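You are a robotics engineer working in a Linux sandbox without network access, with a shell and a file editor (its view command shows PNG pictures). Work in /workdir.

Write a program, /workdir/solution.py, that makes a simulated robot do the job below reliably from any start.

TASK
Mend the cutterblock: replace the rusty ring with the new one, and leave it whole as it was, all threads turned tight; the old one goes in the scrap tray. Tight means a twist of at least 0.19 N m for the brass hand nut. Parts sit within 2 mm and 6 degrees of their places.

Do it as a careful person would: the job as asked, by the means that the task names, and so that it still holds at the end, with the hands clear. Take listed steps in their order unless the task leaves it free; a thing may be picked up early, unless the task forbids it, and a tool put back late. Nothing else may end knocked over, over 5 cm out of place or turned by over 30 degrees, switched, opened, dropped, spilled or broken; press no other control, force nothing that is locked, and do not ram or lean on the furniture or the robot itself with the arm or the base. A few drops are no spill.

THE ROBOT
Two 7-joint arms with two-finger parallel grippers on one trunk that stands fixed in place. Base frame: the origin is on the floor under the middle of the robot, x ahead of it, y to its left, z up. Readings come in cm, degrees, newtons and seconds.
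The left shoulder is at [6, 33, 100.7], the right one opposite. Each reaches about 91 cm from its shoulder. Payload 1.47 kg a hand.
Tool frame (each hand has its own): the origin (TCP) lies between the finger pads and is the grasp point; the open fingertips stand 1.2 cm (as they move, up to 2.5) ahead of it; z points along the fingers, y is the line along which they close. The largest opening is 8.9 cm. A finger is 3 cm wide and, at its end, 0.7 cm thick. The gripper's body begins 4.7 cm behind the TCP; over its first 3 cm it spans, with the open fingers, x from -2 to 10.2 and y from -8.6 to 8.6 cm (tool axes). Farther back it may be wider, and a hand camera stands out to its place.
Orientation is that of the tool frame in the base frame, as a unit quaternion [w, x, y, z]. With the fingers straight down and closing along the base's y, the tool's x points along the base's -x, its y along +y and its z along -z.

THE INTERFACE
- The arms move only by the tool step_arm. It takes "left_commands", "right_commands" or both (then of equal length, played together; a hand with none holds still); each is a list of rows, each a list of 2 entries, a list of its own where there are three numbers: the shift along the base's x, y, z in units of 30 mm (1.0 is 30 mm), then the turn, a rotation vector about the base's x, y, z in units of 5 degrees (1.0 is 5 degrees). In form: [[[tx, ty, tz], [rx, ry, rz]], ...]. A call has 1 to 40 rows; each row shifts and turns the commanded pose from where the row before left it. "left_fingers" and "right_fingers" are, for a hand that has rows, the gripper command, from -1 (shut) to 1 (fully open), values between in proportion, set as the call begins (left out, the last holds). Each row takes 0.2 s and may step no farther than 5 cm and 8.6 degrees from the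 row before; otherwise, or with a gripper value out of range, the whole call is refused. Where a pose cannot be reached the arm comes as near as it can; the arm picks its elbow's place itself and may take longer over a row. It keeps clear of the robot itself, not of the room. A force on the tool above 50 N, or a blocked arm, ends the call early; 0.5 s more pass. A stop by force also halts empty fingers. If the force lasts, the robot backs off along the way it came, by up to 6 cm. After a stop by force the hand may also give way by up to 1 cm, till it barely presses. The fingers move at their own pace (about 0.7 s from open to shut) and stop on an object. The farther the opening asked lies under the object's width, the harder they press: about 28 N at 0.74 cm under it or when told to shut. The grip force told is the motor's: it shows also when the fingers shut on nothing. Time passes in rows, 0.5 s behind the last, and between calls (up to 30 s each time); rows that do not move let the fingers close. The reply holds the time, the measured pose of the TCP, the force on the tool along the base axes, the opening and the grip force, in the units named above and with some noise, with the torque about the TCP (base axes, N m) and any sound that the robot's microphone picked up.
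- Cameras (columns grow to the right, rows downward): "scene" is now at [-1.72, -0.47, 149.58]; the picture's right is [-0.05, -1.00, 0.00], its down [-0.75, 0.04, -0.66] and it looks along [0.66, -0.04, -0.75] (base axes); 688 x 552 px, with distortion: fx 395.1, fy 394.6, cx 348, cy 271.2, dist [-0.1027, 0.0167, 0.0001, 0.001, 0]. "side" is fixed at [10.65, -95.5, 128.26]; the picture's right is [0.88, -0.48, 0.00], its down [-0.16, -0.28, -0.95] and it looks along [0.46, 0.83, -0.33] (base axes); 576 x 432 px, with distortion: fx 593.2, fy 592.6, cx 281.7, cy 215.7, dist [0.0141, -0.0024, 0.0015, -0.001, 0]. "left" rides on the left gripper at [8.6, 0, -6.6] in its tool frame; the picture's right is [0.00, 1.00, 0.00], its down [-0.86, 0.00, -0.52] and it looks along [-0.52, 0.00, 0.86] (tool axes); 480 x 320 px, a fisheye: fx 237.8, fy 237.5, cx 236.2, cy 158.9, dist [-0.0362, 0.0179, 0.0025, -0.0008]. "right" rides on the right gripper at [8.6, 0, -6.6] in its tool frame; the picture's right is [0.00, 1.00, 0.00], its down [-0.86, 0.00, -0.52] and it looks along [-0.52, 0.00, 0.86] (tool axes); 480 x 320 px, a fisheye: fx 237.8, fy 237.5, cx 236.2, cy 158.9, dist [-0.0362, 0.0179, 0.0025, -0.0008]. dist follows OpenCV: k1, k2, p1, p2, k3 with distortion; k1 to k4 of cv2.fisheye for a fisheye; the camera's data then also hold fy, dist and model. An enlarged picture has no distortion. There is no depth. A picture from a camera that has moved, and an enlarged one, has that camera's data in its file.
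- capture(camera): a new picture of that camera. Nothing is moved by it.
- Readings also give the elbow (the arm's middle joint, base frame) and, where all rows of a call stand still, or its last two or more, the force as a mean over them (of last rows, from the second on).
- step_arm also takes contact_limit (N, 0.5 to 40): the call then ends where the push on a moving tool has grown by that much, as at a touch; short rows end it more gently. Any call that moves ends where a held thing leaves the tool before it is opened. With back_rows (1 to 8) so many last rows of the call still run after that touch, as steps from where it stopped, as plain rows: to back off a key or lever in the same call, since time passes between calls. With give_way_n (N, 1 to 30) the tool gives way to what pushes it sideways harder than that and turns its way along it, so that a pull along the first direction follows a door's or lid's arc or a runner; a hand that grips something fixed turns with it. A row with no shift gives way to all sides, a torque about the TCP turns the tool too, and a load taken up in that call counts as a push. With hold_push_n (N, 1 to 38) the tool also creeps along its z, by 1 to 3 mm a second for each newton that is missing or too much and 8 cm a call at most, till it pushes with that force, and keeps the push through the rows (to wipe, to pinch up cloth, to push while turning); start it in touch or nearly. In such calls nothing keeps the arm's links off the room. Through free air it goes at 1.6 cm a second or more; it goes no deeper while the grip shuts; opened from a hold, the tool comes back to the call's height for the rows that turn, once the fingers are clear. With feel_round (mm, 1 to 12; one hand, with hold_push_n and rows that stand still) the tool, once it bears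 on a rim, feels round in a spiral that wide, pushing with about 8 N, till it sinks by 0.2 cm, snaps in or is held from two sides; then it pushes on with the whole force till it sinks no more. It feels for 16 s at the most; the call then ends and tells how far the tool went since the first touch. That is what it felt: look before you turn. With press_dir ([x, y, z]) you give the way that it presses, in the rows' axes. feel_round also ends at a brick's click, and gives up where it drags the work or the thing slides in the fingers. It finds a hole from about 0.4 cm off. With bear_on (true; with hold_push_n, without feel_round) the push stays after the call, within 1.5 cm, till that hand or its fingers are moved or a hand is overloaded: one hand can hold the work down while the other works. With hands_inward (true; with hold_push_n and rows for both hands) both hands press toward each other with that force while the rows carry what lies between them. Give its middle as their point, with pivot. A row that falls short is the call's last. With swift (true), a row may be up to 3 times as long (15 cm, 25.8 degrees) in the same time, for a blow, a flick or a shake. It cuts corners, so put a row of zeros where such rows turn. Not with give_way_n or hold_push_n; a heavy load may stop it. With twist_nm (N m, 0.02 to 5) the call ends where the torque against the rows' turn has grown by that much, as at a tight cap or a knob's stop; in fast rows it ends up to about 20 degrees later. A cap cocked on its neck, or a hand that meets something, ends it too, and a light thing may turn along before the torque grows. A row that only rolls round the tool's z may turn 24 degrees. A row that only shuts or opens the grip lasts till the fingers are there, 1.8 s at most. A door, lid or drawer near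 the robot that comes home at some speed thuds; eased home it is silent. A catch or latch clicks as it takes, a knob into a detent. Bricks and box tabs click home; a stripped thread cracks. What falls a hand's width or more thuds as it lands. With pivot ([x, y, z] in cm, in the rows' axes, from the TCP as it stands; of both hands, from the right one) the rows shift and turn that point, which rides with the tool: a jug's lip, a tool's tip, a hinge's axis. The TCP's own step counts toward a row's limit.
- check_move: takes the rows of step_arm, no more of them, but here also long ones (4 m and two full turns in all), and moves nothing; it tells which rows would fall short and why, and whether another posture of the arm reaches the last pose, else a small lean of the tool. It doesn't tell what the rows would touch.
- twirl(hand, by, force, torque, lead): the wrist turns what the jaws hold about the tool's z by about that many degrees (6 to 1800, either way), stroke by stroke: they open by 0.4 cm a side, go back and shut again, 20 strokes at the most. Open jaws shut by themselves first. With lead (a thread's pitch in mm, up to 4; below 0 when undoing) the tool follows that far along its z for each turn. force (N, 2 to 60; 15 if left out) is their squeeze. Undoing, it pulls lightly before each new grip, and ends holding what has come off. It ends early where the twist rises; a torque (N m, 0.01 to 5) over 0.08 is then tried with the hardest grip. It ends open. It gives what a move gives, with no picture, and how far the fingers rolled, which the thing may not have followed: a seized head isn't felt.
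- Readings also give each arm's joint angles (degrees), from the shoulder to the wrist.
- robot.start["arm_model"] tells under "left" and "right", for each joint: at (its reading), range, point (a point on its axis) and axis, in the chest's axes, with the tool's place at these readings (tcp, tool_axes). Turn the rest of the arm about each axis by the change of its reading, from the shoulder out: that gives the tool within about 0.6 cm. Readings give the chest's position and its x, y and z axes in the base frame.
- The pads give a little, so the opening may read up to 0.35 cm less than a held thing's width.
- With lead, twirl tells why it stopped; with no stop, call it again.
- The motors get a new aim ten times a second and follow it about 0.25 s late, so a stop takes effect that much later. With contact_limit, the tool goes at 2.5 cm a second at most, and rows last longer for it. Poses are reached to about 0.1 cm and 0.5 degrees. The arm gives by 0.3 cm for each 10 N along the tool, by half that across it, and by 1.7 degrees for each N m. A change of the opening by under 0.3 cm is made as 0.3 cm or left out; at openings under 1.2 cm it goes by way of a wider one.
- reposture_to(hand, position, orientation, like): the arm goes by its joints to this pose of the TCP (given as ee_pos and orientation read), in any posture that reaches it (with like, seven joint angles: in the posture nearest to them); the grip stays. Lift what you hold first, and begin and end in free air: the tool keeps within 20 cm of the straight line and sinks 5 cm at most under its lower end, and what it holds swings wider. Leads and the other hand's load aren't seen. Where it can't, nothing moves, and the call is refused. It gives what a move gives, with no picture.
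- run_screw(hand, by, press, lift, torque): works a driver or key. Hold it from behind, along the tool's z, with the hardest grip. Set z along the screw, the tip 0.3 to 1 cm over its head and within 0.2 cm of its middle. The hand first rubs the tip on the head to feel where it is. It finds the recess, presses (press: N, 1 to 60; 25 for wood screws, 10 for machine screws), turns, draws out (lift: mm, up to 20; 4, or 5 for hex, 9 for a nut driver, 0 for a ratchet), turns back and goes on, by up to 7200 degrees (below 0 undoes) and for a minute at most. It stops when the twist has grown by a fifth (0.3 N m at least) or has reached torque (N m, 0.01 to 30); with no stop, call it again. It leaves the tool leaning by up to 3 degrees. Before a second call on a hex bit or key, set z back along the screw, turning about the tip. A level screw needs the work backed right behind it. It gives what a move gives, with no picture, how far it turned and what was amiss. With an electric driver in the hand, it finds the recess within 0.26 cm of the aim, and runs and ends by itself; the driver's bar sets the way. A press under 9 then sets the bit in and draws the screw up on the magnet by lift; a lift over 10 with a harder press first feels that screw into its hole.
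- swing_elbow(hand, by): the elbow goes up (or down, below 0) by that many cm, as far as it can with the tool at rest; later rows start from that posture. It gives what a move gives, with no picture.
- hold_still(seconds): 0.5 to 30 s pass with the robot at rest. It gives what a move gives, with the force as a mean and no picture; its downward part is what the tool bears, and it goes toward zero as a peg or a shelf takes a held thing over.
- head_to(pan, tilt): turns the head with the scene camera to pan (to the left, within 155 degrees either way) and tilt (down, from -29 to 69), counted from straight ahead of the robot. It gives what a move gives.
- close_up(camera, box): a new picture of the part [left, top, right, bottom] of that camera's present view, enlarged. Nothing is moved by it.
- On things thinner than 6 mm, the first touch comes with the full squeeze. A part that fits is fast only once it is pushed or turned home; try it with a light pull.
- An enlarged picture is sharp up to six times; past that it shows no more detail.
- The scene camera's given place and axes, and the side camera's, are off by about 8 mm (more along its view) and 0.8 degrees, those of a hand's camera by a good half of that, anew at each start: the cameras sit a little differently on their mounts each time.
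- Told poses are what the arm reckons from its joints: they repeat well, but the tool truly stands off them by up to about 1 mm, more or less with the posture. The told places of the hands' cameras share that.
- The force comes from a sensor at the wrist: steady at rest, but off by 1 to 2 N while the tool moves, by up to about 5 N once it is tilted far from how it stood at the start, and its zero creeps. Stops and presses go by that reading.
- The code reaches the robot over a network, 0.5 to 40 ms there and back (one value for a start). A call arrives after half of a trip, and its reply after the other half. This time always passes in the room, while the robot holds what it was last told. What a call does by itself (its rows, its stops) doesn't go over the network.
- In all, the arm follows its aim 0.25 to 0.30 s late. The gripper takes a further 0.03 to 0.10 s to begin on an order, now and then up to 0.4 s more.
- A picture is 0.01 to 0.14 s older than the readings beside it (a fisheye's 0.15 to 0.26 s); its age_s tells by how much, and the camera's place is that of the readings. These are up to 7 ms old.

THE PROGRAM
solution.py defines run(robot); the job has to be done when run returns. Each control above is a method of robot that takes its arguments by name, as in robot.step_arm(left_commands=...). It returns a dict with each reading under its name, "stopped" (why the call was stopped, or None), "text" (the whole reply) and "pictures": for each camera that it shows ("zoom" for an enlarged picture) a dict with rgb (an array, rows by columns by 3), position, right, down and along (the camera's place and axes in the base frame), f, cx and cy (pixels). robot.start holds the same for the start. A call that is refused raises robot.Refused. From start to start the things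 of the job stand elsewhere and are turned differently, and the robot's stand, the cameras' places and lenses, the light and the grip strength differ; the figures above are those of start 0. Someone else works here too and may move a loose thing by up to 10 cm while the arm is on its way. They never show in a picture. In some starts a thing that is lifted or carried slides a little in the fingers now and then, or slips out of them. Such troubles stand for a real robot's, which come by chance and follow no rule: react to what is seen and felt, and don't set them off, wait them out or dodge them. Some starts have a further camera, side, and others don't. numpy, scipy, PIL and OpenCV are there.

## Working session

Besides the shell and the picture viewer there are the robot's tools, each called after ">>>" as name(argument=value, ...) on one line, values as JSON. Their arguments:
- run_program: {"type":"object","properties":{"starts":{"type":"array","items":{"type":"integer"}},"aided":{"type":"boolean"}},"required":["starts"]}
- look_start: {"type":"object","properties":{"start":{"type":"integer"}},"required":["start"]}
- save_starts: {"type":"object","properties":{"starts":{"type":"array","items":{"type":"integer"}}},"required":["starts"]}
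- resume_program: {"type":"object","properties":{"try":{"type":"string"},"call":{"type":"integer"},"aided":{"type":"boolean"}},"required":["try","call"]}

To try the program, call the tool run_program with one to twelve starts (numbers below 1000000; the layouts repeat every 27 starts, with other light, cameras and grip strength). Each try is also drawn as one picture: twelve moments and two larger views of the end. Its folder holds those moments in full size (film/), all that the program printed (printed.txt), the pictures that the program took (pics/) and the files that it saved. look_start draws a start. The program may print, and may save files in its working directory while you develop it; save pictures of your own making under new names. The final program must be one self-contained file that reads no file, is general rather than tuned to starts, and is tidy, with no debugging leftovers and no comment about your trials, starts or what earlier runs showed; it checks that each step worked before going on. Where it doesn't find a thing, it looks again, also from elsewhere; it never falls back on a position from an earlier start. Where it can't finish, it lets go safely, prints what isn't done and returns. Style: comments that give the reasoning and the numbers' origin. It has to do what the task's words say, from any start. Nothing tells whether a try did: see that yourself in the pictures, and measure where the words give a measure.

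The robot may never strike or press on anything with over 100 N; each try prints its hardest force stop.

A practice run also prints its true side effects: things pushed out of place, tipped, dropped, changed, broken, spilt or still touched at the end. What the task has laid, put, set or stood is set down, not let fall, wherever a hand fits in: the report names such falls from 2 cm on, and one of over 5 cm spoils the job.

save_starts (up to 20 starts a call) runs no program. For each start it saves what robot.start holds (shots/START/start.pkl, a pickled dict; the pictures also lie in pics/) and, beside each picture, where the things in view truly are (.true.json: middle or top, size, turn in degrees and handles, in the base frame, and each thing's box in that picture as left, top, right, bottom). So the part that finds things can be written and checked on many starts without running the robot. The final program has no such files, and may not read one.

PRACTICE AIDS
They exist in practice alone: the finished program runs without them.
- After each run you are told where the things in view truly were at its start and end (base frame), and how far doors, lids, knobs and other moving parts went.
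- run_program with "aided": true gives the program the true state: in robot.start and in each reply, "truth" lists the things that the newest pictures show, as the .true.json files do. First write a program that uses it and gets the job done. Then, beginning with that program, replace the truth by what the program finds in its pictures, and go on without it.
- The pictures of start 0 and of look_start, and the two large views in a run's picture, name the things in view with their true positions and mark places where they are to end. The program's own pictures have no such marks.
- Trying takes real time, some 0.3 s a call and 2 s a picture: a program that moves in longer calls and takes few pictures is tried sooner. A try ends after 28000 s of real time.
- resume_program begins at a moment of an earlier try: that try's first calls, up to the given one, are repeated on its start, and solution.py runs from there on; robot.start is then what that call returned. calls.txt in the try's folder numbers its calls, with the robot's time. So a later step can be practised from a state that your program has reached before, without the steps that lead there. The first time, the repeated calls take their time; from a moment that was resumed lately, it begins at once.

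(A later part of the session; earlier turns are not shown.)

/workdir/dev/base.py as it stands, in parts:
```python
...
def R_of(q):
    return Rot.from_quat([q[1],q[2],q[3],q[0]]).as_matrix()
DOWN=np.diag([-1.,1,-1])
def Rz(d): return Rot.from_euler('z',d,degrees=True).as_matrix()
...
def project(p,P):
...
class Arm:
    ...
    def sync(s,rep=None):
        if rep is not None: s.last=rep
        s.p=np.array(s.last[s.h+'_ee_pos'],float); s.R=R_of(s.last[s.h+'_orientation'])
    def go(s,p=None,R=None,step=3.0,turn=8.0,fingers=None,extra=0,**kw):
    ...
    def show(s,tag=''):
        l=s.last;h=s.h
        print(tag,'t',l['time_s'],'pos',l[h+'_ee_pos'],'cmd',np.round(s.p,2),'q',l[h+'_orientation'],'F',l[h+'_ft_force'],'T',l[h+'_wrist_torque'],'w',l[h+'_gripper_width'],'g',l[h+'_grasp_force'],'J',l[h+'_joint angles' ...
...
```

```bash
cd /workdir && cat src/c_vision.py dev/lib.py dev/calib0.py
```

```text
# ---------------------------------------------------------------- pictures

class View:
    """A picture together with its camera's pose (x right, y down, z along the view)."""

    def __init__(self, picture, correction=None):
        self.data = picture
        self.rgb = picture["rgb"]
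        axes = np.column_stack([picture["right"], picture["down"], picture["along"]])
        self.told = Pose(picture["position"], Rotation.from_matrix(axes).as_matrix())
        self.correct(correction)
        self.focal = np.array([picture["f"], picture.get("fy", picture["f"])])
        self.centre = np.array([picture["cx"], picture["cy"]])
        # Logarithms make contrast independent of exposure and colour cast;
        # the 12 keeps the grain of black parts from counting as edges.
        self.log = np.log(self.rgb.astype(np.float32) + 12)
        self.slopes = {}

    def correct(self, correction):
        self.camera = self.told if correction is None else self.told @ correction

    def project(self, points):
        q = (np.asarray(points, float) - self.camera.p) @ self.camera.R
        xy, z, k = q[..., :2], q[..., 2:], self.data.get("dist")
        if self.data.get("model") == "fisheye":
            r = np.linalg.norm(xy, axis=-1, keepdims=True) + 1e-9
            t = np.arctan2(r, z)
            s = t * t
            xy = xy / r * t * (1 + s * (k[0] + s * (k[1] + s * (k[2] + s * k[3]))))
        else:
            xy = xy / np.maximum(z, 1e-3)
            if k is not None:
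                s = np.minimum((xy * xy).sum(-1, keepdims=True), 2.0)
                tangential = np.array([k[3], k[2]])
                xy = (xy * (1 + s * (k[0] + s * (k[1] + s * k[4])) + 2 * (xy @ tangential)[..., None])
                      + s * tangential)
        return xy * self.focal + self.centre

    def contains(self, uv, margin=2):
        h, w = self.rgb.shape[:2]
        return ((uv[..., 0] > margin) & (uv[..., 0] < w - 1 - margin)
                & (uv[..., 1] > margin) & (uv[..., 1] < h - 1 - margin))

    def pixels_per_cm(self, point):
        return self.focal[0] / np.linalg.norm(point - self.camera.p)

    @staticmethod
    def sample(image, uv):
        shape, flat_uv = uv.shape[:-1], uv.reshape(-1, 2).astype(np.float32)
        n = len(flat_uv)
        grid = np.pad(flat_uv, ((0, -n % 1024), (0, 0))).reshape(-1, 1024, 2)   # remap wants a 2-D map
        out = cv2.remap(image, grid, None, cv2.INTER_LINEAR, borderMode=cv2.BORDER_REPLICATE)
        return out.reshape(grid.shape[0] * 1024, -1)[:n].reshape(shape + image.shape[2:])

    def tones(self, blur):
        """Per pixel: brightness, redness and blueness, all as logarithms."""
        r, g, b = cv2.split(cv2.GaussianBlur(self.log, (0, 0), blur))
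        return cv2.merge([(r + 2 * g + b) / 4, r - g, b - g])

    def slope(self, blur):
        """The structure tensor (xx, xy, yy), scaled so that a step of 1 in tone gives 1."""
        blur = round(2 * blur) / 2
        if blur not in self.slopes:
            tones = self.tones(blur) * np.float32([1, 2, 1.5])   # hue steps are small but telling
            scale = np.sqrt(2 * np.pi * (blur * blur + 1)) / 8
            gx, gy = (cv2.Sobel(tones, cv2.CV_32F, i, 1 - i, scale=scale) for i in (1, 0))
            self.slopes[blur] = cv2.merge([(gx * gx).sum(2), (gx * gy).sum(2), (gy * gy).sum(2)])
        return self.slopes[blur]

    def edge_strength(self, uv, normal, blur):
        """How strongly the tone steps across the given normals, less its change along the edge."""
        t = self.sample(self.slope(blur), uv)
        nx, ny = normal[..., 0], normal[..., 1]
        across = np.maximum(t[..., 0] * nx * nx + 2 * t[..., 1] * nx * ny + t[..., 2] * ny * ny, 0)
        along = np.maximum(t[..., 0] + t[..., 2] - across, 0)
        return np.maximum(np.sqrt(across) - 1.5 * np.sqrt(along), 0)


def hidden_by(blockers, eye, points):
    """Which points lie behind one of the blockers, each (pose, radius, lowest z, highest z)."""
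    hidden = np.zeros(points.shape[:-1], bool)
    for pose, radius, low, high in blockers:
        a, b = pose.inverse().apply(eye), pose.inverse().apply(points)
        d = b - a
        dz = np.where(np.abs(d[..., 2]) < 1e-6, 1e-6, d[..., 2])
        t0, t1 = (low - a[2]) / dz, (high - a[2]) / dz
        t0, t1 = np.maximum(np.minimum(t0, t1), 0), np.minimum(np.maximum(t0, t1), 0.995)
        t = np.clip(-(d[..., :2] @ a[:2]) / ((d[..., :2] ** 2).sum(-1) + 1e-9), t0, t1)
        hidden |= (t0 < t1) & (np.linalg.norm(a[:2] + t[..., None] * d[..., :2], axis=-1) < radius)
    return hidden


def outline(view, shape, places, axes, blockers=(), stride=1):
    """For many poses of a shape: its edge points' pixels, normals and weights (0 if unseen)."""
    rows = shape.rows[::stride]
    points, tangents, first, second = (rows[:, i:i + 3] @ axes.transpose(0, 2, 1) for i in (0, 3, 6, 9))
    points = points + places[:, None]
    sight = unit(view.camera.p - points)
    facing = np.maximum((first * sight).sum(-1), (second * sight).sum(-1))
    uv = view.project(points)
    along = unit(view.project(points + 0.02 * tangents) - uv)
    seen = view.contains(uv) & ~hidden_by(blockers, view.camera.p, points)
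    weight = rows[:, 12] * seen * np.clip((facing - 0.05) / 0.15, 0, 1)
    return uv, np.stack([-along[..., 1], along[..., 0]], -1), weight


def match(views, shape, places, axes, blur_cm, blockers=(), stride=1):
    """For many poses: the share (0 to 1) of the shape's visible edges that the pictures show."""
    hit, total = np.zeros(len(places)), np.zeros(len(places))
    for view in views:
        blur = np.clip(blur_cm * view.pixels_per_cm(places[0]), 1, 8)
        for i in range(0, len(places), 1500):
            part = slice(i, i + 1500)
            uv, normal, weight = outline(view, shape, places[part], axes[part], blockers, stride)
            s = view.edge_strength(uv, normal, blur) ** 2
            hit[part] += (weight * s / (s + 0.07 ** 2)).sum(1)    # a step of 7 % counts half
            total[part] += weight.sum(1)
    # A pose that shows only a few edges must not win on those few.
    return hit / np.maximum(total, 0.22 * len(views) * shape.rows[::stride, 12].sum())


def score(views, shape, pose, blockers=()):
    return float(match(views, shape, pose.p[None], pose.R[None], 0.02, blockers)[0])


def trace(view, shape, pose, reach_cm, blockers=()):
    """Looks for the true edge beside each model point; gives points, pixels, normals, weights."""
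    uv, normal, weight = (a[0] for a in outline(view, shape, pose.p[None], pose.R[None], blockers))
    keep = weight > 0
    uv, normal, weight, points = uv[keep], normal[keep], weight[keep], shape.rows[keep, :3]
    if not keep.any():
        return points, uv, normal, weight
    scale = view.pixels_per_cm(pose.p)
    reach = max(2.5, reach_cm * scale)
    steps = np.linspace(-reach, reach, 25)
    s = view.edge_strength(uv[:, None] + steps[:, None] * normal[:, None], normal[:, None],
                           np.clip(0.02 * scale, 1, 3))
    # Of several edges the nearer is likelier, unless it is much fainter.
    peak = (s[:, 1:-1] >= s[:, :-2]) & (s[:, 1:-1] >= s[:, 2:])
    merit = peak * s[:, 1:-1] / (s[:, 1:-1] + 0.1) * np.exp(-(steps[1:-1] / reach) ** 2)
    k, i = merit.argmax(1) + 1, np.arange(len(s))
    a, b, c = s[i, k - 1], s[i, k], s[i, k + 1]
    shift = steps[k] + (steps[1] - steps[0]) * np.clip((c - a) / (2 * (2 * b - a - c) + 1e-9), -1, 1)
    weight = weight * (merit.max(1) > 0) * b * b / (b * b + 0.07 ** 2)
    return points, uv + shift[:, None] * normal, normal, weight


def misfit(view, pose, traced):
    """Weighted distances (cm) of the model's edges from the traced ones."""
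    points, uv, normal, weight = traced
    gap = ((view.project(pose.apply(points)) - uv) * normal).sum(1) / view.pixels_per_cm(pose.p)
    return gap, weight


def nudged(pose, frame, x):
    """The pose shifted by x[:3] cm and turned by x[3:] degrees, both in the frame's axes."""
    return Pose(pose.p + frame @ x[:3], from_rotvec(frame @ x[3:]) @ pose.R)


def refine(views, shape, pose, frame, spread, blockers=(), reaches=(0.2, 0.12, 0.07, 0.05)):
    """Pulls a roughly right pose onto the edges; spread is the doubt on each of the six freedoms."""
    free = np.flatnonzero(np.array(spread) > 0)
    doubt = np.array(spread, float)[free]
    for reach in reaches:
        traces = [(v, trace(v, shape, pose, reach, blockers)) for v in views]
        for _ in range(3):
            def gaps(x):
                return np.concatenate([misfit(v, nudged(pose, frame, x), t)[0] for v, t in traces])
            gap = gaps(np.zeros(6))
            weight = np.concatenate([t[3] for _, t in traces]) / (1 + (gap / (reach / 3)) ** 2) ** 2
            J = np.column_stack([(gaps(np.eye(6)[k] * 0.01) - gap) / 0.01 for k in free])
            # An edge point is good to about 0.5 mm, given that neighbours err alike.
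            x = np.zeros(6)
            x[free] = np.linalg.solve(J.T @ (J * weight[:, None]) + np.diag((0.05 / doubt) ** 2),
                                      -J.T @ (gap * weight))
            pose = nudged(pose, frame, x)
    return pose

import glob,pickle
for _f in sorted(glob.glob('/workdir/src/[a-z]_*.py')): exec(compile(open(_f).read(),_f,'exec'),globals())
from PIL import Image
def draw(view,items,scale=1,gain=1.3):
    im=np.clip(view.rgb*gain,0,255).astype(np.uint8); im=cv2.resize(im,None,fx=scale,fy=scale,interpolation=cv2.INTER_CUBIC)
    for it in items:
        shape,pose=it[:2]; bl=it[2] if len(it)>2 else ()
        uv,n,w=(a[0] for a in outline(view,shape,pose.p[None],pose.R[None],bl))
        for p,ww in zip(uv,w):
            if ww>0: cv2.circle(im,(int(((p[0]+.5)*scale-.5)*16),int(((p[1]+.5)*scale-.5)*16)),16,(0,255,255),-1,cv2.LINE_AA,4)
    return im
def sheet(ims,out,cols=4):
    H=max(i.shape[0] for i in ims);W=max(i.shape[1] for i in ims); rows=-(-len(ims)//cols)
    M=np.zeros((H*rows,W*cols,3),np.uint8)
    for k,i in enumerate(ims): M[k//cols*H:k//cols*H+i.shape[0],k%cols*W:k%cols*W+i.shape[1]]=i
    Image.fromarray(M).save(out)
def text(im,t,y=14):
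    cv2.putText(im,t,(3,y),cv2.FONT_HERSHEY_SIMPLEX,0.45,(255,255,0),1,cv2.LINE_AA); return im
exec(open('/workdir/dev/lib.py').read())
D='/workdir/runs/007_start0/'
data=[('t_new','ring',(60.5,2.2,74.7),95),('t_top','ring',(55,20,74.7),48),('t_nut','nut',(58,39.95,75.1),89),('t_bearing','bearing',(57.1,30.1,74.7),0),('t_collar','collar',(67.1,35,74.6),50),
('a_bearing','bearing',(69.5,17,86.5),0),('a_collar','collar',(69.5,17,85.2),50),('a_top','ring',(69.5,17,83.9),50),('a_rusty','ring',(69.5,17,82.5),30),('a_bare','ring',(69.5,17,81.1),10)]
S={'ring':RING,'nut':NUT,'bearing':BEARING,'collar':COLLAR}
ims=[]
for f,k,c,yaw in data:
    v=View(pickle.load(open(D+f+'.pkl','rb'))); sh=S[k]
    bl=[(level((69.5,17,0)),0.95,70,88.4)] if f[0]=='a' else []
    g=np.mgrid[-.8:.81:.08,-.8:.81:.08,-1:.31:.13].reshape(3,-1).T+c
    m=match([v],sh,g,np.repeat(turn(UP,yaw)[None],len(g),0),0.06,bl,2)
    p=level(g[m.argmax()],yaw); s0=score([v],sh,p,bl)
    p=refine([v],sh,p,np.eye(3),[1,1,1,0,0,5],bl)
    print(f,np.round(m.max(),2),round(s0,2),round(score([v],sh,p,bl),2),np.round(v.camera.R.T@(p.p-c),2),np.round(v.camera.R.T@(c-v.camera.p),1),round(p.yaw-yaw,1))
    ims.append(draw(v,[(sh,p,bl)]))
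sheet(ims,'/workdir/pics/m.png',4)
```

```bash
cd /workdir && cat dev/base.py dev/kin.py && cat solution.py | tail -80
```

```text
import numpy as np, cv2, pickle
from scipy.spatial.transform import Rotation as Rot
from PIL import Image

def R_of(q):
    return Rot.from_quat([q[1],q[2],q[3],q[0]]).as_matrix()
DOWN=np.diag([-1.,1,-1])
def Rz(d): return Rot.from_euler('z',d,degrees=True).as_matrix()
def Ry(d): return Rot.from_euler('y',d,degrees=True).as_matrix()
def Rx(d): return Rot.from_euler('x',d,degrees=True).as_matrix()
def project(p,P):
    P=np.atleast_2d(np.asarray(P,float))-p['position']
    x,y,z=P@p['right'],P@p['down'],P@p['along']
    d=p.get('dist'); fy=p.get('fy',p['f'])
    if d is None: u,v=x/z,y/z
    elif p.get('model')=='fisheye':
        r=np.hypot(x,y)+1e-12; t=np.arctan2(r,z); t2=t*t
        td=t*(1+t2*(d[0]+t2*(d[1]+t2*(d[2]+t2*d[3]))))
        u,v=x/r*td,y/r*td
    else:
        a,b=x/z,y/z; r2=a*a+b*b; k=1+r2*(d[0]+r2*(d[1]+r2*d[4]))
        u=a*k+2*d[2]*a*b+d[3]*(r2+2*a*a); v=b*k+d[2]*(r2+2*b*b)+2*d[3]*a*b
    return np.stack([p['f']*u+p['cx'],fy*v+p['cy']],1)
class Arm:
    def __init__(s,robot,hand):
        s.r=robot; s.h=hand; s.last=robot.start
        s.p=np.array(robot.start[hand+'_ee_pos'],float); s.R=R_of(robot.start[hand+'_orientation'])
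    def sync(s,rep=None):
        if rep is not None: s.last=rep
        s.p=np.array(s.last[s.h+'_ee_pos'],float); s.R=R_of(s.last[s.h+'_orientation'])
    def go(s,p=None,R=None,step=3.0,turn=8.0,fingers=None,extra=0,**kw):
        p=s.p if p is None else np.array(p,float); R=s.R if R is None else R
        d=p-s.p; rv=np.degrees(Rot.from_matrix(R@s.R.T).as_rotvec())
        n=max(1,int(np.ceil(np.linalg.norm(d)/step-1e-6)),int(np.ceil(np.linalg.norm(rv)/turn-1e-6)))
        rows=[[list(d/n/3),list(rv/n/5)]]*n+[[[0,0,0],[0,0,0]]]*extra
        for i in range(0,len(rows),40):
            a={s.h+'_commands':rows[i:i+40]}
            if fingers is not None: a[s.h+'_fingers']=fingers
            s.last=s.r.step_arm(**a,**kw)
            if s.last['stopped']: break
        if s.last['stopped']: s.sync()
        else: s.p=p; s.R=R
        return s.last
    def show(s,tag=''):
        l=s.last;h=s.h
        print(tag,'t',l['time_s'],'pos',l[h+'_ee_pos'],'cmd',np.round(s.p,2),'q',l[h+'_orientation'],'F',l[h+'_ft_force'],'T',l[h+'_wrist_torque'],'w',l[h+'_gripper_width'],'g',l[h+'_grasp_force'],'J',l[h+'_joint angles'],'stop',l['stopped'])
def zoom(robot,cam,pic,P,half,name=None):
    u,v=project(pic,P)[0]
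    H,W=pic['rgb'].shape[:2]
    hv=half*H/W
    u=np.clip(u,half,W-half); v=np.clip(v,hv,H-hv)
    r=robot.close_up(camera=cam,box=[float(u-half),float(v-hv),float(u+half),float(v+hv)])
    z=r['pictures']['zoom']
    if name: 
        Image.fromarray(z['rgb']).save(name+'.png'); pickle.dump(z,open(name+'.pkl','wb'))
    return z
def cap(robot,cam,name=None):
    z=robot.capture(camera=cam)['pictures'][cam]
    if name: 
        Image.fromarray(z['rgb']).save(name+'.png'); pickle.dump(z,open(name+'.pkl','wb'))
    return z
def ext(w): return float(np.interp(w,[0,2,4,4.6,5.4,6.5,7.5,8.9],[2.45,2.54,2.42,2.36,2.25,2.02,1.76,1.23]))
def fw(w): return float(np.clip(w/8.9*2-1,-1,1))
def truth(robot,names=('nut','bearing','collar','ring'),cam='side',zmin=81.5):
    p=robot.capture(camera=cam)
    print('   TRUE',[(t['name'],t['centre'],t['yaw'],t['tilt']) for t in p.get('truth',[]) if 'centre' in t and any(n in t['name'] for n in names) and not (76.5<t['centre'][2]<zmin and t['name']=='ring')])
import numpy as np, pickle
from scipy.spatial.transform import Rotation as Rot
from scipy.optimize import least_squares
def fk(m,q):
    R=np.eye(3);t=np.zeros(3); pts=[]
    for i in range(7):
        a=np.array(m['axis'][i]);a/=np.linalg.norm(a);p=np.array(m['point'][i])
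        Ri=Rot.from_rotvec(a*np.radians(q[i]-m['at'][i])).as_matrix()
        pts.append(R@p+t)
        t=R@(p-Ri@p)+t;R=R@Ri
    return R@np.array(m['tcp'])+t+[0,0,100.7], R@np.array(m['tool_axes']).T, np.array(pts)+[0,0,100.7]
if __name__=='__main__':
    st=pickle.load(open('shots/0/start.pkl','rb'))
    m=st['arm_model']['left']
    print(fk(m,[37.3, 34.3, -32.8, 74.1, 18.2, 76.8, -175.1]))
    for q4 in range(-3,60,4):
        q=list(m['at']);q[3]=q4
        p,R,pts=fk(m,q); print(q4,np.linalg.norm(pts[4]-pts[0]))
    p,R,pts=fk(m,m['at']); print(pts[6]-pts[5],p-pts[5])
        s.p=np.array(s.last[s.h+'_ee_pos'],float); s.R=R_of(s.last[s.h+'_orientation'])
    def go(s,p=None,R=None,step=3.0,turn=8.0,fingers=None,extra=0,**kw):
        p=s.p if p is None else np.array(p,float); R=s.R if R is None else R
        d=p-s.p; rv=np.degrees(Rot.from_matrix(R@s.R.T).as_rotvec())
        n=max(1,int(np.ceil(np.linalg.norm(d)/step-1e-6)),int(np.ceil(np.linalg.norm(rv)/turn-1e-6)))
        rows=[[list(d/n/3),list(rv/n/5)]]*n+[[[0,0,0],[0,0,0]]]*extra
        for i in range(0,len(rows),40):
            a={s.h+'_commands':rows[i:i+40]}
            if fingers is not None: a[s.h+'_fingers']=fingers
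            s.last=s.r.step_arm(**a,**kw)
            if s.last['stopped']: break
        if s.last['stopped']: s.sync()
        else: s.p=p; s.R=R
        return s.last
    def show(s,tag=''):
        l=s.last;h=s.h
        print(tag,'t',l['time_s'],'pos',l[h+'_ee_pos'],'cmd',np.round(s.p,2),'q',l[h+'_orientation'],'F',l[h+'_ft_force'],'T',l[h+'_wrist_torque'],'w',l[h+'_gripper_width'],'g',l[h+'_grasp_force'],'J',l[h+'_joint angles'],'stop',l['stopped'])
def zoom(robot,cam,pic,P,half,name=None):
    u,v=project(pic,P)[0]
    H,W=pic['rgb'].shape[:2]
    hv=half*H/W
    u=np.clip(u,half,W-half); v=np.clip(v,hv,H-hv)
    r=robot.close_up(camera=cam,box=[float(u-half),float(v-hv),float(u+half),float(v+hv)])
    z=r['pictures']['zoom']
    if name: 
        Image.fromarray(z['rgb']).save(name+'.png'); pickle.dump(z,open(name+'.pkl','wb'))
    return z
def cap(robot,cam,name=None):
    z=robot.capture(camera=cam)['pictures'][cam]
    if name: 
        Image.fromarray(z['rgb']).save(name+'.png'); pickle.dump(z,open(name+'.pkl','wb'))
    return z
def ext(w): return float(np.interp(w,[0,2,4,4.6,5.4,6.5,7.5,8.9],[2.45,2.54,2.42,2.36,2.25,2.02,1.76,1.23]))
def fw(w): return float(np.clip(w/8.9*2-1,-1,1))
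def truth(robot,names=('nut','bearing','collar','ring'),cam='side',zmin=81.5):
    p=robot.capture(camera=cam)
    print('   TRUE',[(t['name'],t['centre'],t['yaw'],t['tilt']) for t in p.get('truth',[]) if 'centre' in t and any(n in t['name'] for n in names) and not (76.5<t['centre'][2]<zmin and t['name']=='ring')])
AX=np.array([69.5,17.])
def run(robot):
    L=Arm(robot,'left')
    def O(y): return Rz(y)@DOWN
    def at(xy,z): return [xy[0],xy[1],z]
    def T(n): 
        p=robot.capture(camera='left')
        print('   TRUE',[(t['name'],t['centre'],t['yaw'],t['tilt']) for t in p.get('truth',[]) if 'centre' in t and (n in t['name'] or 'stand' in t['name']) and t['centre'][2]>81])
    def show(tag):
        l=L.last; R=R_of(l['left_orientation']); yaw=np.degrees(np.arctan2(-R[1,0],-R[0,0]))%360
        print(tag,'t',l['time_s'],l['left_ee_pos'],'yaw %.1f tilt %.2f'%(yaw,np.degrees(np.arccos(-R[2,2]))),'F',l['left_ft_force'],'T',l['left_wrist_torque'],'w',l['left_gripper_width'],'J',l['left_joint angles'][0],l['left_joint angles'][6],'|',(l['stopped'] or '')[:70],'|',l['text'].split('head pan')[1].split('\n',1)[1:] )
        return yaw
    def roll(d,dz=0,per=24,extra=0,**kw):
        n=int(np.ceil(abs(d)/per-1e-6)); ax=-L.R[:,2]
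        L.last=robot.step_arm(left_commands=[[[0,0,dz/n/3],list(ax*d/n/5)]]*n+[[[0,0,0],[0,0,0]]]*extra,**kw)
        if L.last['stopped'] or 'hold_push_n' in kw: L.sync()
        else: L.R=Rot.from_rotvec(ax*np.radians(d)).as_matrix()@L.R; L.p=L.p+[0,0,dz]
    L.go(at(AX,90.95),O(270)); L.go(fingers=-1); show('grip')
    L.go(at(AX,92)); roll(50); show('wound')
    L.go(at(AX+[.1,.05],91.3)); L.go(at(L.p,90.6),step=0.1,contact_limit=5); show('touch'); T('nut')
    roll(-280,hold_push_n=4); show('stroke push'); T('nut')
    z=L.p[2]; L.go(at(L.p,z+0.4),step=0.1,contact_limit=6); show('pull'); L.go(at(L.p,z))
    for k in range(9):
        L.go(fingers=fw(4.9)); 
        y=show('open'); L.go(at(AX,L.p[2]),O(y)); roll(320-y); L.go(fingers=-1); show('grip')
        slow=L.p[2]<90.15
        try:
            roll(-280,dz=-0.155,per=8 if slow else 24,twist_nm=0.1)
        except robot.Refused as e:
            print('refused',e); roll(-280,per=8 if slow else 24,hold_push_n=2,twist_nm=0.1)
        show('stroke'); T('nut')
        if L.last['stopped']: break
    L.last=robot.hold_still(seconds=0.5); show('still')
    for k in range(8):
        roll(-3,per=1.5,extra=0); show('inch')
        if abs(L.last['left_wrist_torque'][2])>0.33: break
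    T('nut')
    L.last=robot.hold_still(seconds=0.5); show('still')
    L.go(fingers=fw(4.9)); show('open'); T('nut')
    L.go(fingers=-1); show('grip')
    for k in range(6):
        roll(1,per=1); show('undo')
    T('nut')
```

```bash
cd /workdir && head -40 all_truth.txt && ls runs/007_start0 runs/007_start0/pics | head -80 && cat shots/0/*.true.json | head -80; ls shots/0 shots/0/*
```

```text
== start 0 [34.92, 17.89, 111.16] [37.73, -10.49, 109.19] [-0.01, 0.0, 100.7] [-3.1, 48.8] ['scene', 'right', 'left', 'side']
    ring [60.5, 2.2, 74.9] [5.7, 5.7, 1.8] 75.0 [74.0, 75.8]
    scrap tray [63.0, -11.3, 75.2] [13.0, 11.0, 2.5] -111.0 [74.0, 76.5]
    ring [69.5, 17.0, 77.1] [5.7, 5.7, 1.8] -70.0 [76.2, 78.0]
    ring [69.5, 17.0, 78.5] [5.7, 5.7, 1.8] -50.0 [77.6, 79.4]
    ring [69.5, 17.0, 79.9] [5.7, 5.7, 1.8] -30.0 [79.0, 80.8]
    ring [69.5, 17.0, 81.3] [5.7, 5.7, 1.8] -10.0 [80.4, 82.2]
    rusty ring [69.5, 17.0, 82.7] [5.7, 5.7, 1.8] 10.0 [81.8, 83.6]
    ring [69.5, 17.0, 84.1] [5.7, 5.7, 1.8] 30.0 [83.2, 85.0]
    top collar [69.5, 17.0, 85.2] [4.9, 4.9, 1.2] 50.0 [84.6, 85.8]
    guide bearing [69.5, 17.0, 86.5] [4.6, 4.6, 1.4] -90.0 [85.8, 87.2]
    brass hand nut [69.5, 17.0, 88.1] [4.1, 4.1, 1.7] -90.0 [87.3, 89.0]
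== start 1 [37.72, 26.79, 107.53] [37.67, -10.53, 106.75] [-0.02, 0.0, 100.71] [3.1, 47.8] ['scene', 'right', 'left', 'side']
    ring [57.1, 7.3, 74.9] [5.7, 5.7, 1.8] 83.0 [74.0, 75.8]
    scrap tray [59.3, -9.2, 75.2] [13.0, 11.0, 2.5] -118.0 [74.0, 76.5]
    ring [69.5, 12.0, 77.1] [5.7, 5.7, 1.8] -70.0 [76.2, 78.0]
    ring [69.5, 12.0, 78.5] [5.7, 5.7, 1.8] -50.0 [77.6, 79.4]
    ring [69.5, 12.0, 79.9] [5.7, 5.7, 1.8] -30.0 [79.0, 80.8]
    ring [69.5, 12.0, 81.3] [5.7, 5.7, 1.8] -10.0 [80.4, 82.2]
    rusty ring [69.5, 12.0, 82.7] [5.7, 5.7, 1.8] 10.0 [81.8, 83.6]
    ring [69.5, 12.0, 84.1] [5.7, 5.7, 1.8] 30.0 [83.2, 85.0]
    top collar [69.5, 12.0, 85.2] [4.9, 4.9, 1.2] 50.0 [84.6, 85.8]
    guide bearing [69.5, 12.0, 86.5] [4.6, 4.6, 1.4] -90.0 [85.8, 87.2]
    brass hand nut [69.5, 12.0, 88.1] [4.1, 4.1, 1.7] -90.0 [87.3, 89.0]
== start 2 [40.4, 22.64, 109.07] [37.67, -10.81, 107.91] [0.01, -0.01, 100.7] [-2.4, 49.2] ['scene', 'right', 'left', 'side']
    ring [55.3, 2.1, 74.9] [5.7, 5.7, 1.8] -127.0 [74.0, 75.8]
    scrap tray [62.5, -14.2, 75.2] [13.0, 11.0, 2.5] -127.0 [74.0, 76.5]
    ring [69.5, 12.0, 77.1] [5.7, 5.7, 1.8] -70.0 [76.2, 78.0]
    ring [69.5, 12.0, 78.5] [5.7, 5.7, 1.8] -50.0 [77.6, 79.4]
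    ring [69.5, 12.0, 79.9] [5.7, 5.7, 1.8] -30.0 [79.0, 80.8]
    ring [69.5, 12.0, 81.3] [5.7, 5.7, 1.8] -10.0 [80.4, 82.2]
    rusty ring [69.5, 12.0, 82.7] [5.7, 5.7, 1.8] 10.0 [81.8, 83.6]
    ring [69.5, 12.0, 84.1] [5.7, 5.7, 1.8] 30.0 [83.2, 85.0]
    top collar [69.5, 12.0, 85.2] [4.9, 4.9, 1.2] 50.0 [84.6, 85.8]
    guide bearing [69.5, 12.0, 86.5] [4.6, 4.6, 1.4] -90.0 [85.8, 87.2]
    brass hand nut [69.5, 12.0, 88.1] [4.1, 4.1, 1.7] -90.0 [87.3, 89.0]
== start 3 [39.58, 31.07, 112.32] [50.16, -5.0, 104.48] [0.01, -0.0, 100.72] [11.6, 45.2] ['scene', 'right', 'left', 'side']
    ring [60.5, 10.8, 74.9] [5.7, 5.7, 1.8] 100.0 [74.0, 75.8]
    ring [74.5, 27.0, 77.1] [5.7, 5.7, 1.8] -70.0 [76.2, 78.0]
    ring [74.5, 27.0, 78.5] [5.7, 5.7, 1.8] -50.0 [77.6, 79.4]
runs/007_start0:
a_bare.pkl
a_bare.png
a_bearing.pkl
a_bearing.png
a_collar.pkl
a_collar.png
a_rusty.pkl
a_rusty.png
a_top.pkl
a_top.png
calls.txt
film
film.png
h_bearing.pkl
h_bearing.png
h_collar.pkl
h_collar.png
h_new.pkl
h_new.png
h_new2.pkl
h_new2.png
h_nut.pkl
h_nut.png
h_rusty.pkl
h_rusty.png
h_top.pkl
h_top.png
pics
printed.txt
s_bearing.pkl
s_bearing.png
s_collar.pkl
s_collar.png
s_rusty.pkl
s_rusty.png
s_top.pkl
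s_top.png
solution.py
t_bearing.pkl
t_bearing.png
t_collar.pkl
t_collar.png
t_new.pkl
t_new.png
t_nut.pkl
t_nut.png
t_rusty.pkl
t_rusty.png
t_top.pkl
t_top.png

runs/007_start0/pics:
039_side.json
039_side.png
040_left.json
040_left.png
044_zoom.json
044_zoom.png
052_zoom.json
052_zoom.png
055_zoom.json
055_zoom.png
059_zoom.json
059_zoom.png
060_zoom.json
060_zoom.png
067_zoom.json
067_zoom.png
070_zoom.json
070_zoom.png
074_zoom.json
074_zoom.png
075_zoom.json
075_zoom.png
082_zoom.json
082_zoom.png
085_zoom.json
085_zoom.png
089_zoom.json
shots/0/start.pkl

shots/0:
pics
start.pkl

shots/0/pics:
000_left.json
000_left.png
000_left.true.json
000_right.json
000_right.png
000_right.true.json
000_scene.json
000_scene.png
000_scene.true.json
000_side.json
000_side.png
000_side.true.jsoncat: 'shots/0/*.true.json': No such file or directory
```

View /workdir/start0/pics/000_scene.png

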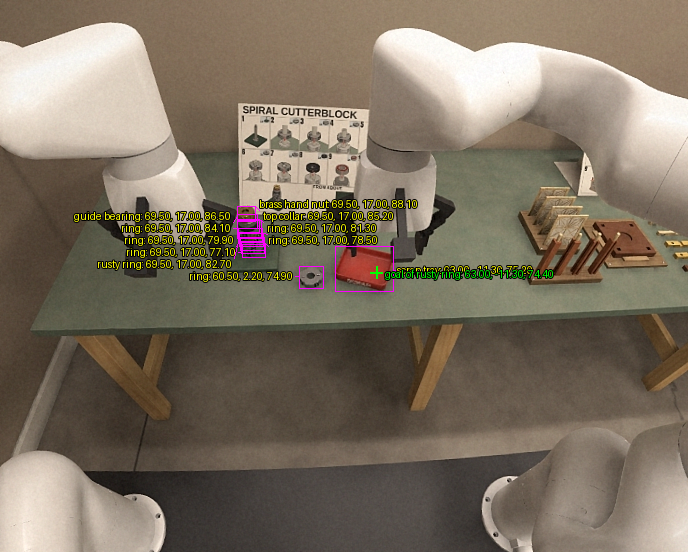

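View /workdir/pics/m.png

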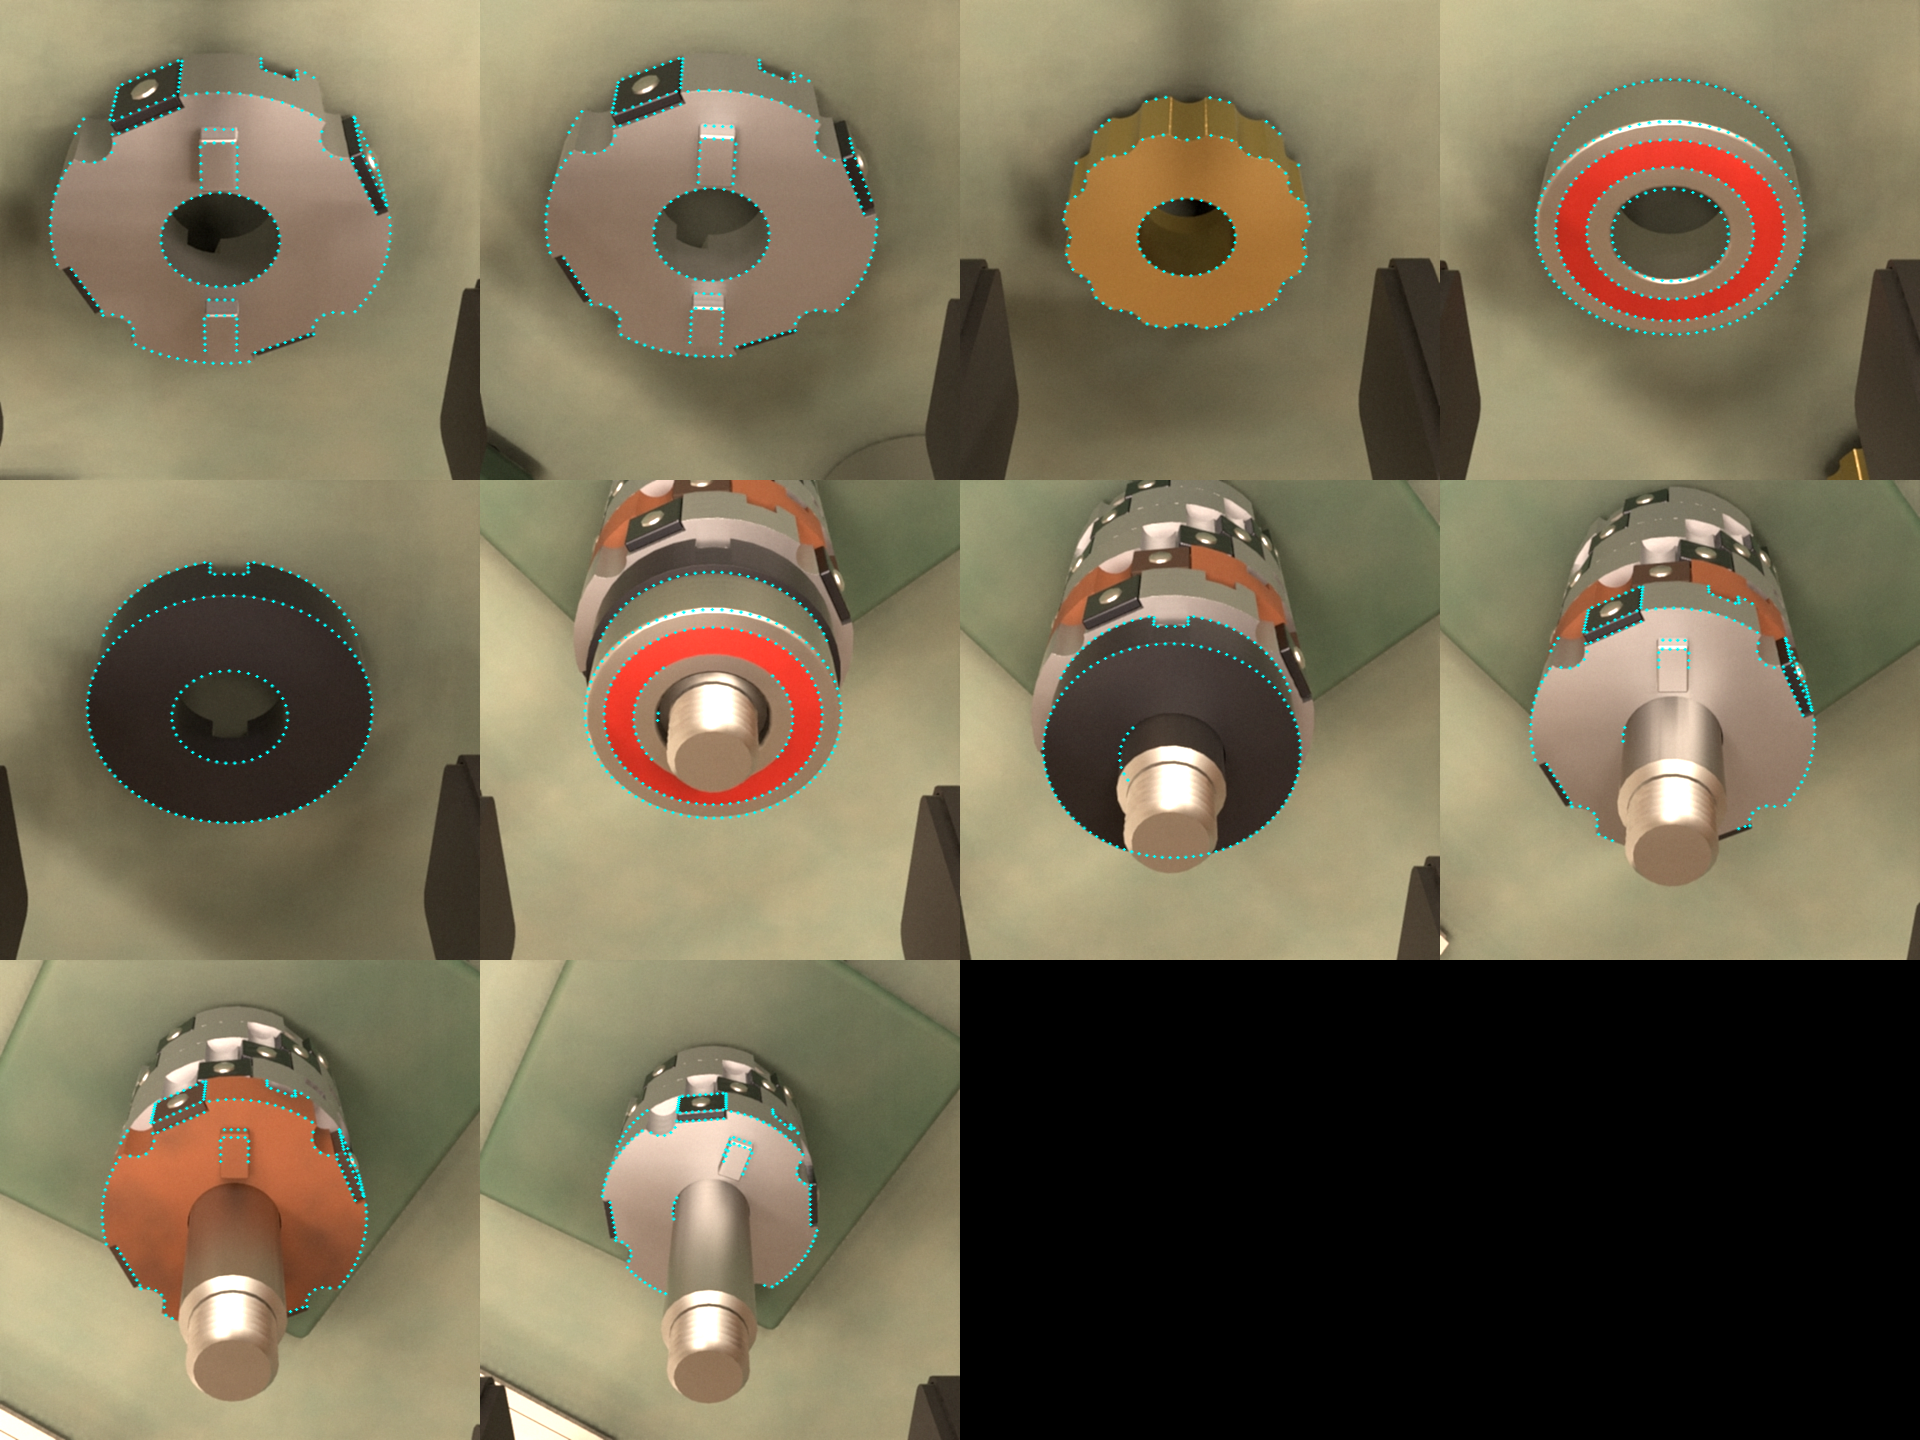

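```bash
cd /workdir && cat > dev/layouts.py <<'E'
import json,glob,pickle,numpy as np
L={}
for s in range(27):
    T={}
    for f in glob.glob(f'/workdir/shots/{s}/pics/*.true.json'):
        d=json.load(open(f)); d=d if isinstance(d,list) else d.get('things',d)
        for t in d:
            if 'centre' in t:
                n=t['name']
                if n=='ring' and t['centre'][2]<75.5: n='new'
                T[n]=t
    L[s]=T
if __name__=='__main__':
    print(json.dumps(L[0],indent=0)[:300])
    for s,T in L.items():
        st=pickle.load(open(f'/workdir/shots/{s}/start.pkl','rb'))
        g=lambda n:(T[n]['centre'][:2],T[n]['yaw']) if n in T else None
        d=lambda n: round(float(np.hypot(T[n]['centre'][0]-6,T[n]['centre'][1]-33)),1) if n in T else None
        print(s,'nut',g('brass hand nut'),d('brass hand nut'),'new',g('new'),d('new'),'tray',g('scrap tray'),d('scrap tray'),st['left_ee_pos'],st['right_ee_pos'],[k for k in T if k not in('ring','new','scrap tray','rusty ring','top collar','guide bearing','brass hand nut')][:3])
E
python3 dev/layouts.py; python3 -c "
import pickle;s=pickle.load(open('/workdir/shots/0/start.pkl','rb'));print(s.keys());print(s['arm_model']['left']);print({k:(v if k!='rgb' else v.shape) for k,v in s['pictures']['scene'].items()})"; head -30 runs/007_start0/calls.txt
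```

```text
{
"ring": {
"name": "ring",
"centre": [
69.5,
17.0,
84.1
],
"size": [
5.7,
5.7,
1.8
],
"yaw": 30.0,
"tilt": 0,
"foot_top_z": [
83.2,
85.0
],
"box": [
218,
234,
244,
249
]
},
"new": {
"name": "ring",
"centre": [
60.5,
2.2,
74.9
],
"size": [
5.7,
5.7,
1.8
],
"yaw": 75.0,
"tilt": 0,
"foot_top_z": [
74.
0 nut ([69.5, 17.0], -90.0) 65.5 new ([60.5, 2.2], 75.0) 62.6 tray ([63.0, -11.3], -111.0) 72.2 [34.92, 17.89, 111.16] [37.73, -10.49, 109.19] []
1 nut ([69.5, 12.0], -90.0) 66.9 new ([57.1, 7.3], 83.0) 57.2 tray ([59.3, -9.2], -118.0) 68.0 [37.72, 26.79, 107.53] [37.67, -10.53, 106.75] []
2 nut ([69.5, 12.0], -90.0) 66.9 new ([55.3, 2.1], -127.0) 58.2 tray ([62.5, -14.2], -127.0) 73.6 [40.4, 22.64, 109.07] [37.67, -10.81, 107.91] []
3 nut ([74.5, 27.0], -90.0) 68.8 new ([60.5, 10.8], 100.0) 58.8 tray ([77.3, -3.0], -110.0) 79.9 [39.58, 31.07, 112.32] [50.16, -5.0, 104.48] []
4 nut ([69.5, 17.0], -90.0) 65.5 new ([58.2, 5.5], 14.0) 59.0 tray None None [36.93, 27.95, 109.83] [37.7, -10.64, 108.25] []
5 nut ([69.5, 17.0], -90.0) 65.5 new ([58.4, 2.9], -33.0) 60.4 tray None None [39.86, 23.54, 105.4] [38.28, -8.19, 108.71] ['setting stand']
6 nut ([69.5, 12.0], -90.0) 66.9 new ([55.5, 3.3], 155.0) 57.7 tray None None [33.39, 20.48, 113.93] [36.37, -14.55, 110.82] []
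7 nut ([69.5, 22.0], -90.0) 64.4 new ([61.0, 5.2], -21.0) 61.6 tray ([65.2, -8.7], -112.0) 72.4 [46.69, 35.57, 105.77] [37.96, -9.83, 109.28] ['setting stand']
8 nut ([69.5, 17.0], -90.0) 65.5 new ([55.6, 7.3], 27.0) 55.9 tray None None [36.61, 28.28, 109.91] [37.37, -11.81, 114.57] []
9 nut ([69.5, 7.0], -90.0) 68.6 new ([62.9, -7.0], 66.0) 69.6 tray None None [36.89, 13.16, 111.27] [36.98, -12.94, 113.57] []
10 nut ([69.5, 22.0], -90.0) 64.4 new ([82.1, 8.6], -108.0) 79.9 tray None None [38.78, 25.3, 115.11] [38.27, -8.36, 115.29] []
11 nut ([69.5, 12.0], -90.0) 66.9 new ([69.0, 0.0], 84.0) 71.1 tray None None [34.43, 18.67, 111.32] [37.66, -10.67, 107.16] []
12 nut ([69.5, 27.0], -90.0) 63.8 new ([55.5, 21.5], -46.0) 50.8 tray None None [50.29, 42.27, 104.88] [38.78, -5.51, 111.52] ['setting stand']
13 nut ([69.5, 17.0], -90.0) 65.5 new ([54.5, 5.0], -166.0) 56.0 tray ([62.4, -7.6], -95.0) 69.5 [33.22, 20.77, 113.65] [37.7, -10.41, 111.59] []
14 nut ([74.5, 22.0], -90.0) 69.4 new ([68.6, 7.6], 164.0) 67.6 tray ([74.9, -6.3], -73.0) 79.3 [37.73, 26.8, 112.56] [48.34, -8.58, 104.36] []
15 nut ([69.5, 17.0], -90.0) 65.5 new ([58.8, 2.9], -135.0) 60.8 tray ([59.6, -14.9], -107.0) 71.9 [37.5, 27.07, 114.74] [37.57, -11.08, 110.45] []
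16 nut ([69.5, 7.0], -90.0) 68.6 new ([75.8, -6.1], 172.0) 80.0 tray ([60.5, -12.7], -165.0) 71.1 [40.3, 22.75, 105.98] [36.85, -13.28, 108.87] ['setting stand']
17 nut ([74.5, 22.0], -90.0) 69.4 new ([61.6, 11.4], 136.0) 59.6 tray None None [41.16, 30.16, 114.11] [37.84, -10.21, 112.94] []
18 nut ([69.5, 27.0], -90.0) 63.8 new ([67.1, 13.4], -141.0) 64.2 tray ([58.4, -0.1], -107.0) 62.0 [34.41, 35.86, 111.97] [39.1, -2.76, 105.19] []
19 nut ([69.5, 7.0], -90.0) 68.6 new ([59.9, -7.8], -142.0) 67.6 tray None None [35.45, 16.47, 112.18] [37.32, -11.88, 111.45] []
20 nut ([69.5, 17.0], -90.0) 65.5 new ([75.9, 0.3], 77.0) 77.2 tray ([59.6, -10.6], -77.0) 69.1 [33.44, 20.41, 112.14] [38.78, -5.34, 106.58] []
21 nut ([69.5, 22.0], -90.0) 64.4 new ([55.7, -1.5], -89.0) 60.5 tray ([69.2, 0.2], -17.0) 71.2 [40.72, 28.92, 104.97] [45.38, -9.03, 105.05] ['setting stand']
22 nut ([69.5, 22.0], -90.0) 64.4 new ([69.8, 6.3], 73.0) 69.2 tray ([57.9, -5.4], -101.0) 64.6 [35.65, 29.58, 111.44] [38.84, -4.93, 104.91] []
23 nut ([69.5, 22.0], -90.0) 64.4 new ([56.0, 8.5], 3.0) 55.7 tray ([70.5, 2.1], -134.0) 71.5 [50.45, 42.73, 107.17] [38.73, -5.82, 105.11] ['setting stand']
24 nut ([69.5, 12.0], -90.0) 66.9 new ([63.1, -3.1], -116.0) 67.6 tray None None [35.52, 16.47, 109.27] [37.77, -10.28, 108.65] []
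25 nut ([74.5, 22.0], -90.0) 69.4 new ([70.7, 6.6], 125.0) 69.9 tray None None [39.2, 24.59, 104.6] [38.25, -8.51, 106.19] []
26 nut ([74.5, 22.0], -90.0) 69.4 new ([70.4, 5.0], -15.0) 70.2 tray None None [37.56, 31.93, 112.52] [38.45, -7.52, 107.55] []
dict_keys(['stopped', 'text', 'time_s', 'left_ee_pos', 'left_orientation', 'left_ft_force', 'left_wrist_torque', 'left_gripper_width', 'left_grasp_force', 'left_joint angles', 'left_elbow', 'right_ee_pos', 'right_orientation', 'right_ft_force', 'right_wrist_torque', 'right_gripper_width', 'right_grasp_force', 'right_joint angles', 'right_elbow', 'chest position', 'chest axes', 'head pan, tilt', 'pictures', 'arm_model'])
{'at': [68.83, -34.08, -28.16, 119.41, -15.39, 91.37, -135.38], 'range': [[-175.0, 175.0], [-116.0, 118.0], [-175.0, 175.0], [-3.0, 181.0], [-175.0, 175.0], [-95.0, 178.0], [-175.0, 175.0]], 'point': [[6.0, 33.0, 0.0], [6.0, 33.0, 0.0], [0.07, 48.31, 24.27], [3.77, 45.63, 26.86], [29.48, 23.19, 35.14], [29.48, 23.19, 35.14], [34.9, 17.87, 25.44]], 'axis': [[0.0, 0.0, -1.0], [0.9325, 0.3612, 0.0], [0.2024, -0.5225, -0.8283], [0.6809, 0.683, -0.2644], [-0.7125, 0.7013, -0.0236], [0.7014, 0.7127, 0.001], [-0.0005, -0.0009, 1.0]], 'slides': [False, False, False, False, False, False, False], 'tcp': [34.91, 17.89, 10.46], 'tool_axes': [[-1.0, -0.0013, -0.0005], [-0.0013, 1.0, 0.0009], [0.0005, 0.0009, -1.0]]}
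{'position': array([ -1.72,  -0.47, 149.58]), 'right': array([-0.0549, -0.9985,  0.    ]), 'down': array([-0.7515,  0.0413, -0.6585]), 'along': array([ 0.6575, -0.0361, -0.7526]), 'f': 395.1, 'cx': 348.0, 'cy': 271.2, 'fy': 394.6, 'dist': array([-1.027e-01,  1.670e-02,  1.000e-04,  1.000e-03,  0.000e+00]), 'model': 'radial', 'age_s': 0.101, 'rgb': (552, 688, 3)}
1 2.4 s step_arm
2 6.3 s step_arm
3 7.8 s hold_still
4 9.3 s hold_still
5 10.8 s hold_still
6 12.3 s step_arm
7 13.1 s step_arm
8 13.8 s step_arm
9 14.5 s step_arm
10 15.2 s step_arm
11 16.0 s step_arm
12 16.7 s step_arm
13 17.4 s step_arm
14 18.2 s step_arm
15 19.2 s step_arm
16 19.2 s capture
17 52.4 s twirl
18 52.4 s capture
19 87.0 s twirl
20 87.0 s capture
21 121.7 s twirl
22 121.7 s capture
23 156.4 s twirl
24 156.4 s capture
25 191.1 s twirl
26 191.1 s capture
27 226.4 s twirl
28 226.4 s capture
29 226.4 s capture
30 227.3 s step_arm
```

```bash
cd /workdir && cat dev/base.py > solution.py && cat >> solution.py <<'E'
import time
def save(name,pic,rep,extra=None):
    d=dict(pic); d['tool']=(np.array(rep['left_ee_pos']),R_of(rep['left_orientation'])); d['truth']=extra
    pickle.dump(d,open(name+'.pkl','wb'))
def run(robot):
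    t0=time.time()
    L=Arm(robot,'left'); Rr=Arm(robot,'right')
    def O(y): return Rz(y)@DOWN
    n=10
    rows=lambda A,p,R:[[list((np.array(p)-A.p)/n/3),list(np.degrees(Rot.from_matrix(R@A.R.T).as_rotvec())/n/5)]]*n
    rep=robot.step_arm(left_commands=rows(L,[30,50,108],O(60)),right_commands=rows(Rr,[25,-42,108],DOWN))
    L.sync(rep); L.show('parked'); print(rep['right_ee_pos'])
    rep=robot.head_to(pan=8,tilt=47); print(rep.keys(),rep['time_s'], list(rep['pictures']))
    rep=robot.capture(camera='scene'); pic=rep['pictures']['scene']; T=rep['truth']; save('scene',pic,rep,T)
    print([(t['name'],t.get('centre'),t.get('yaw')) for t in T])
    z=robot.close_up(camera='scene',box=[194,150,494,390])['pictures']['zoom']; save('scene_zoom',z,rep,T); print(z['rgb'].shape)
    nut=[t for t in T if 'nut' in t['name'] and 'centre' in t][0]['centre']
    new=[t for t in T if t['name']=='ring' and t['centre'][2]<75.5][0]['centre']
    def look(name,half=75,P=None):
        rep=robot.hold_still(seconds=0.5)
        rep=robot.capture(camera='left'); pic=rep['pictures']['left']; save(name+'_full',pic,rep,rep.get('truth'))
        u,v=project(pic,P)[0]; u=np.clip(u,half,480-half); v=np.clip(v,half,320-half)
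        r=robot.close_up(camera='left',box=[float(u-half),float(v-half),float(u+half),float(v+half)])
        save(name,r['pictures']['zoom'],r,r.get('truth')); L.show(name); print('real',time.time()-t0)
    L.go([nut[0]-4,nut[1],100],O(40),step=5); look('n0',60,nut)
    L.go([nut[0],nut[1],93],O(40)); look('n1',70,nut)
    L.go(R=O(170)); look('n2',70,nut)
    L.go(R=O(300)); look('n3',70,nut)
    L.go([nut[0]-4,nut[1],100],O(170),step=5)
    L.go([55,new[1]+5,100],O(90),step=5)
    rep=robot.hold_still(seconds=0.5); look('wide',50,new)
E
```

```text
(no output)
```

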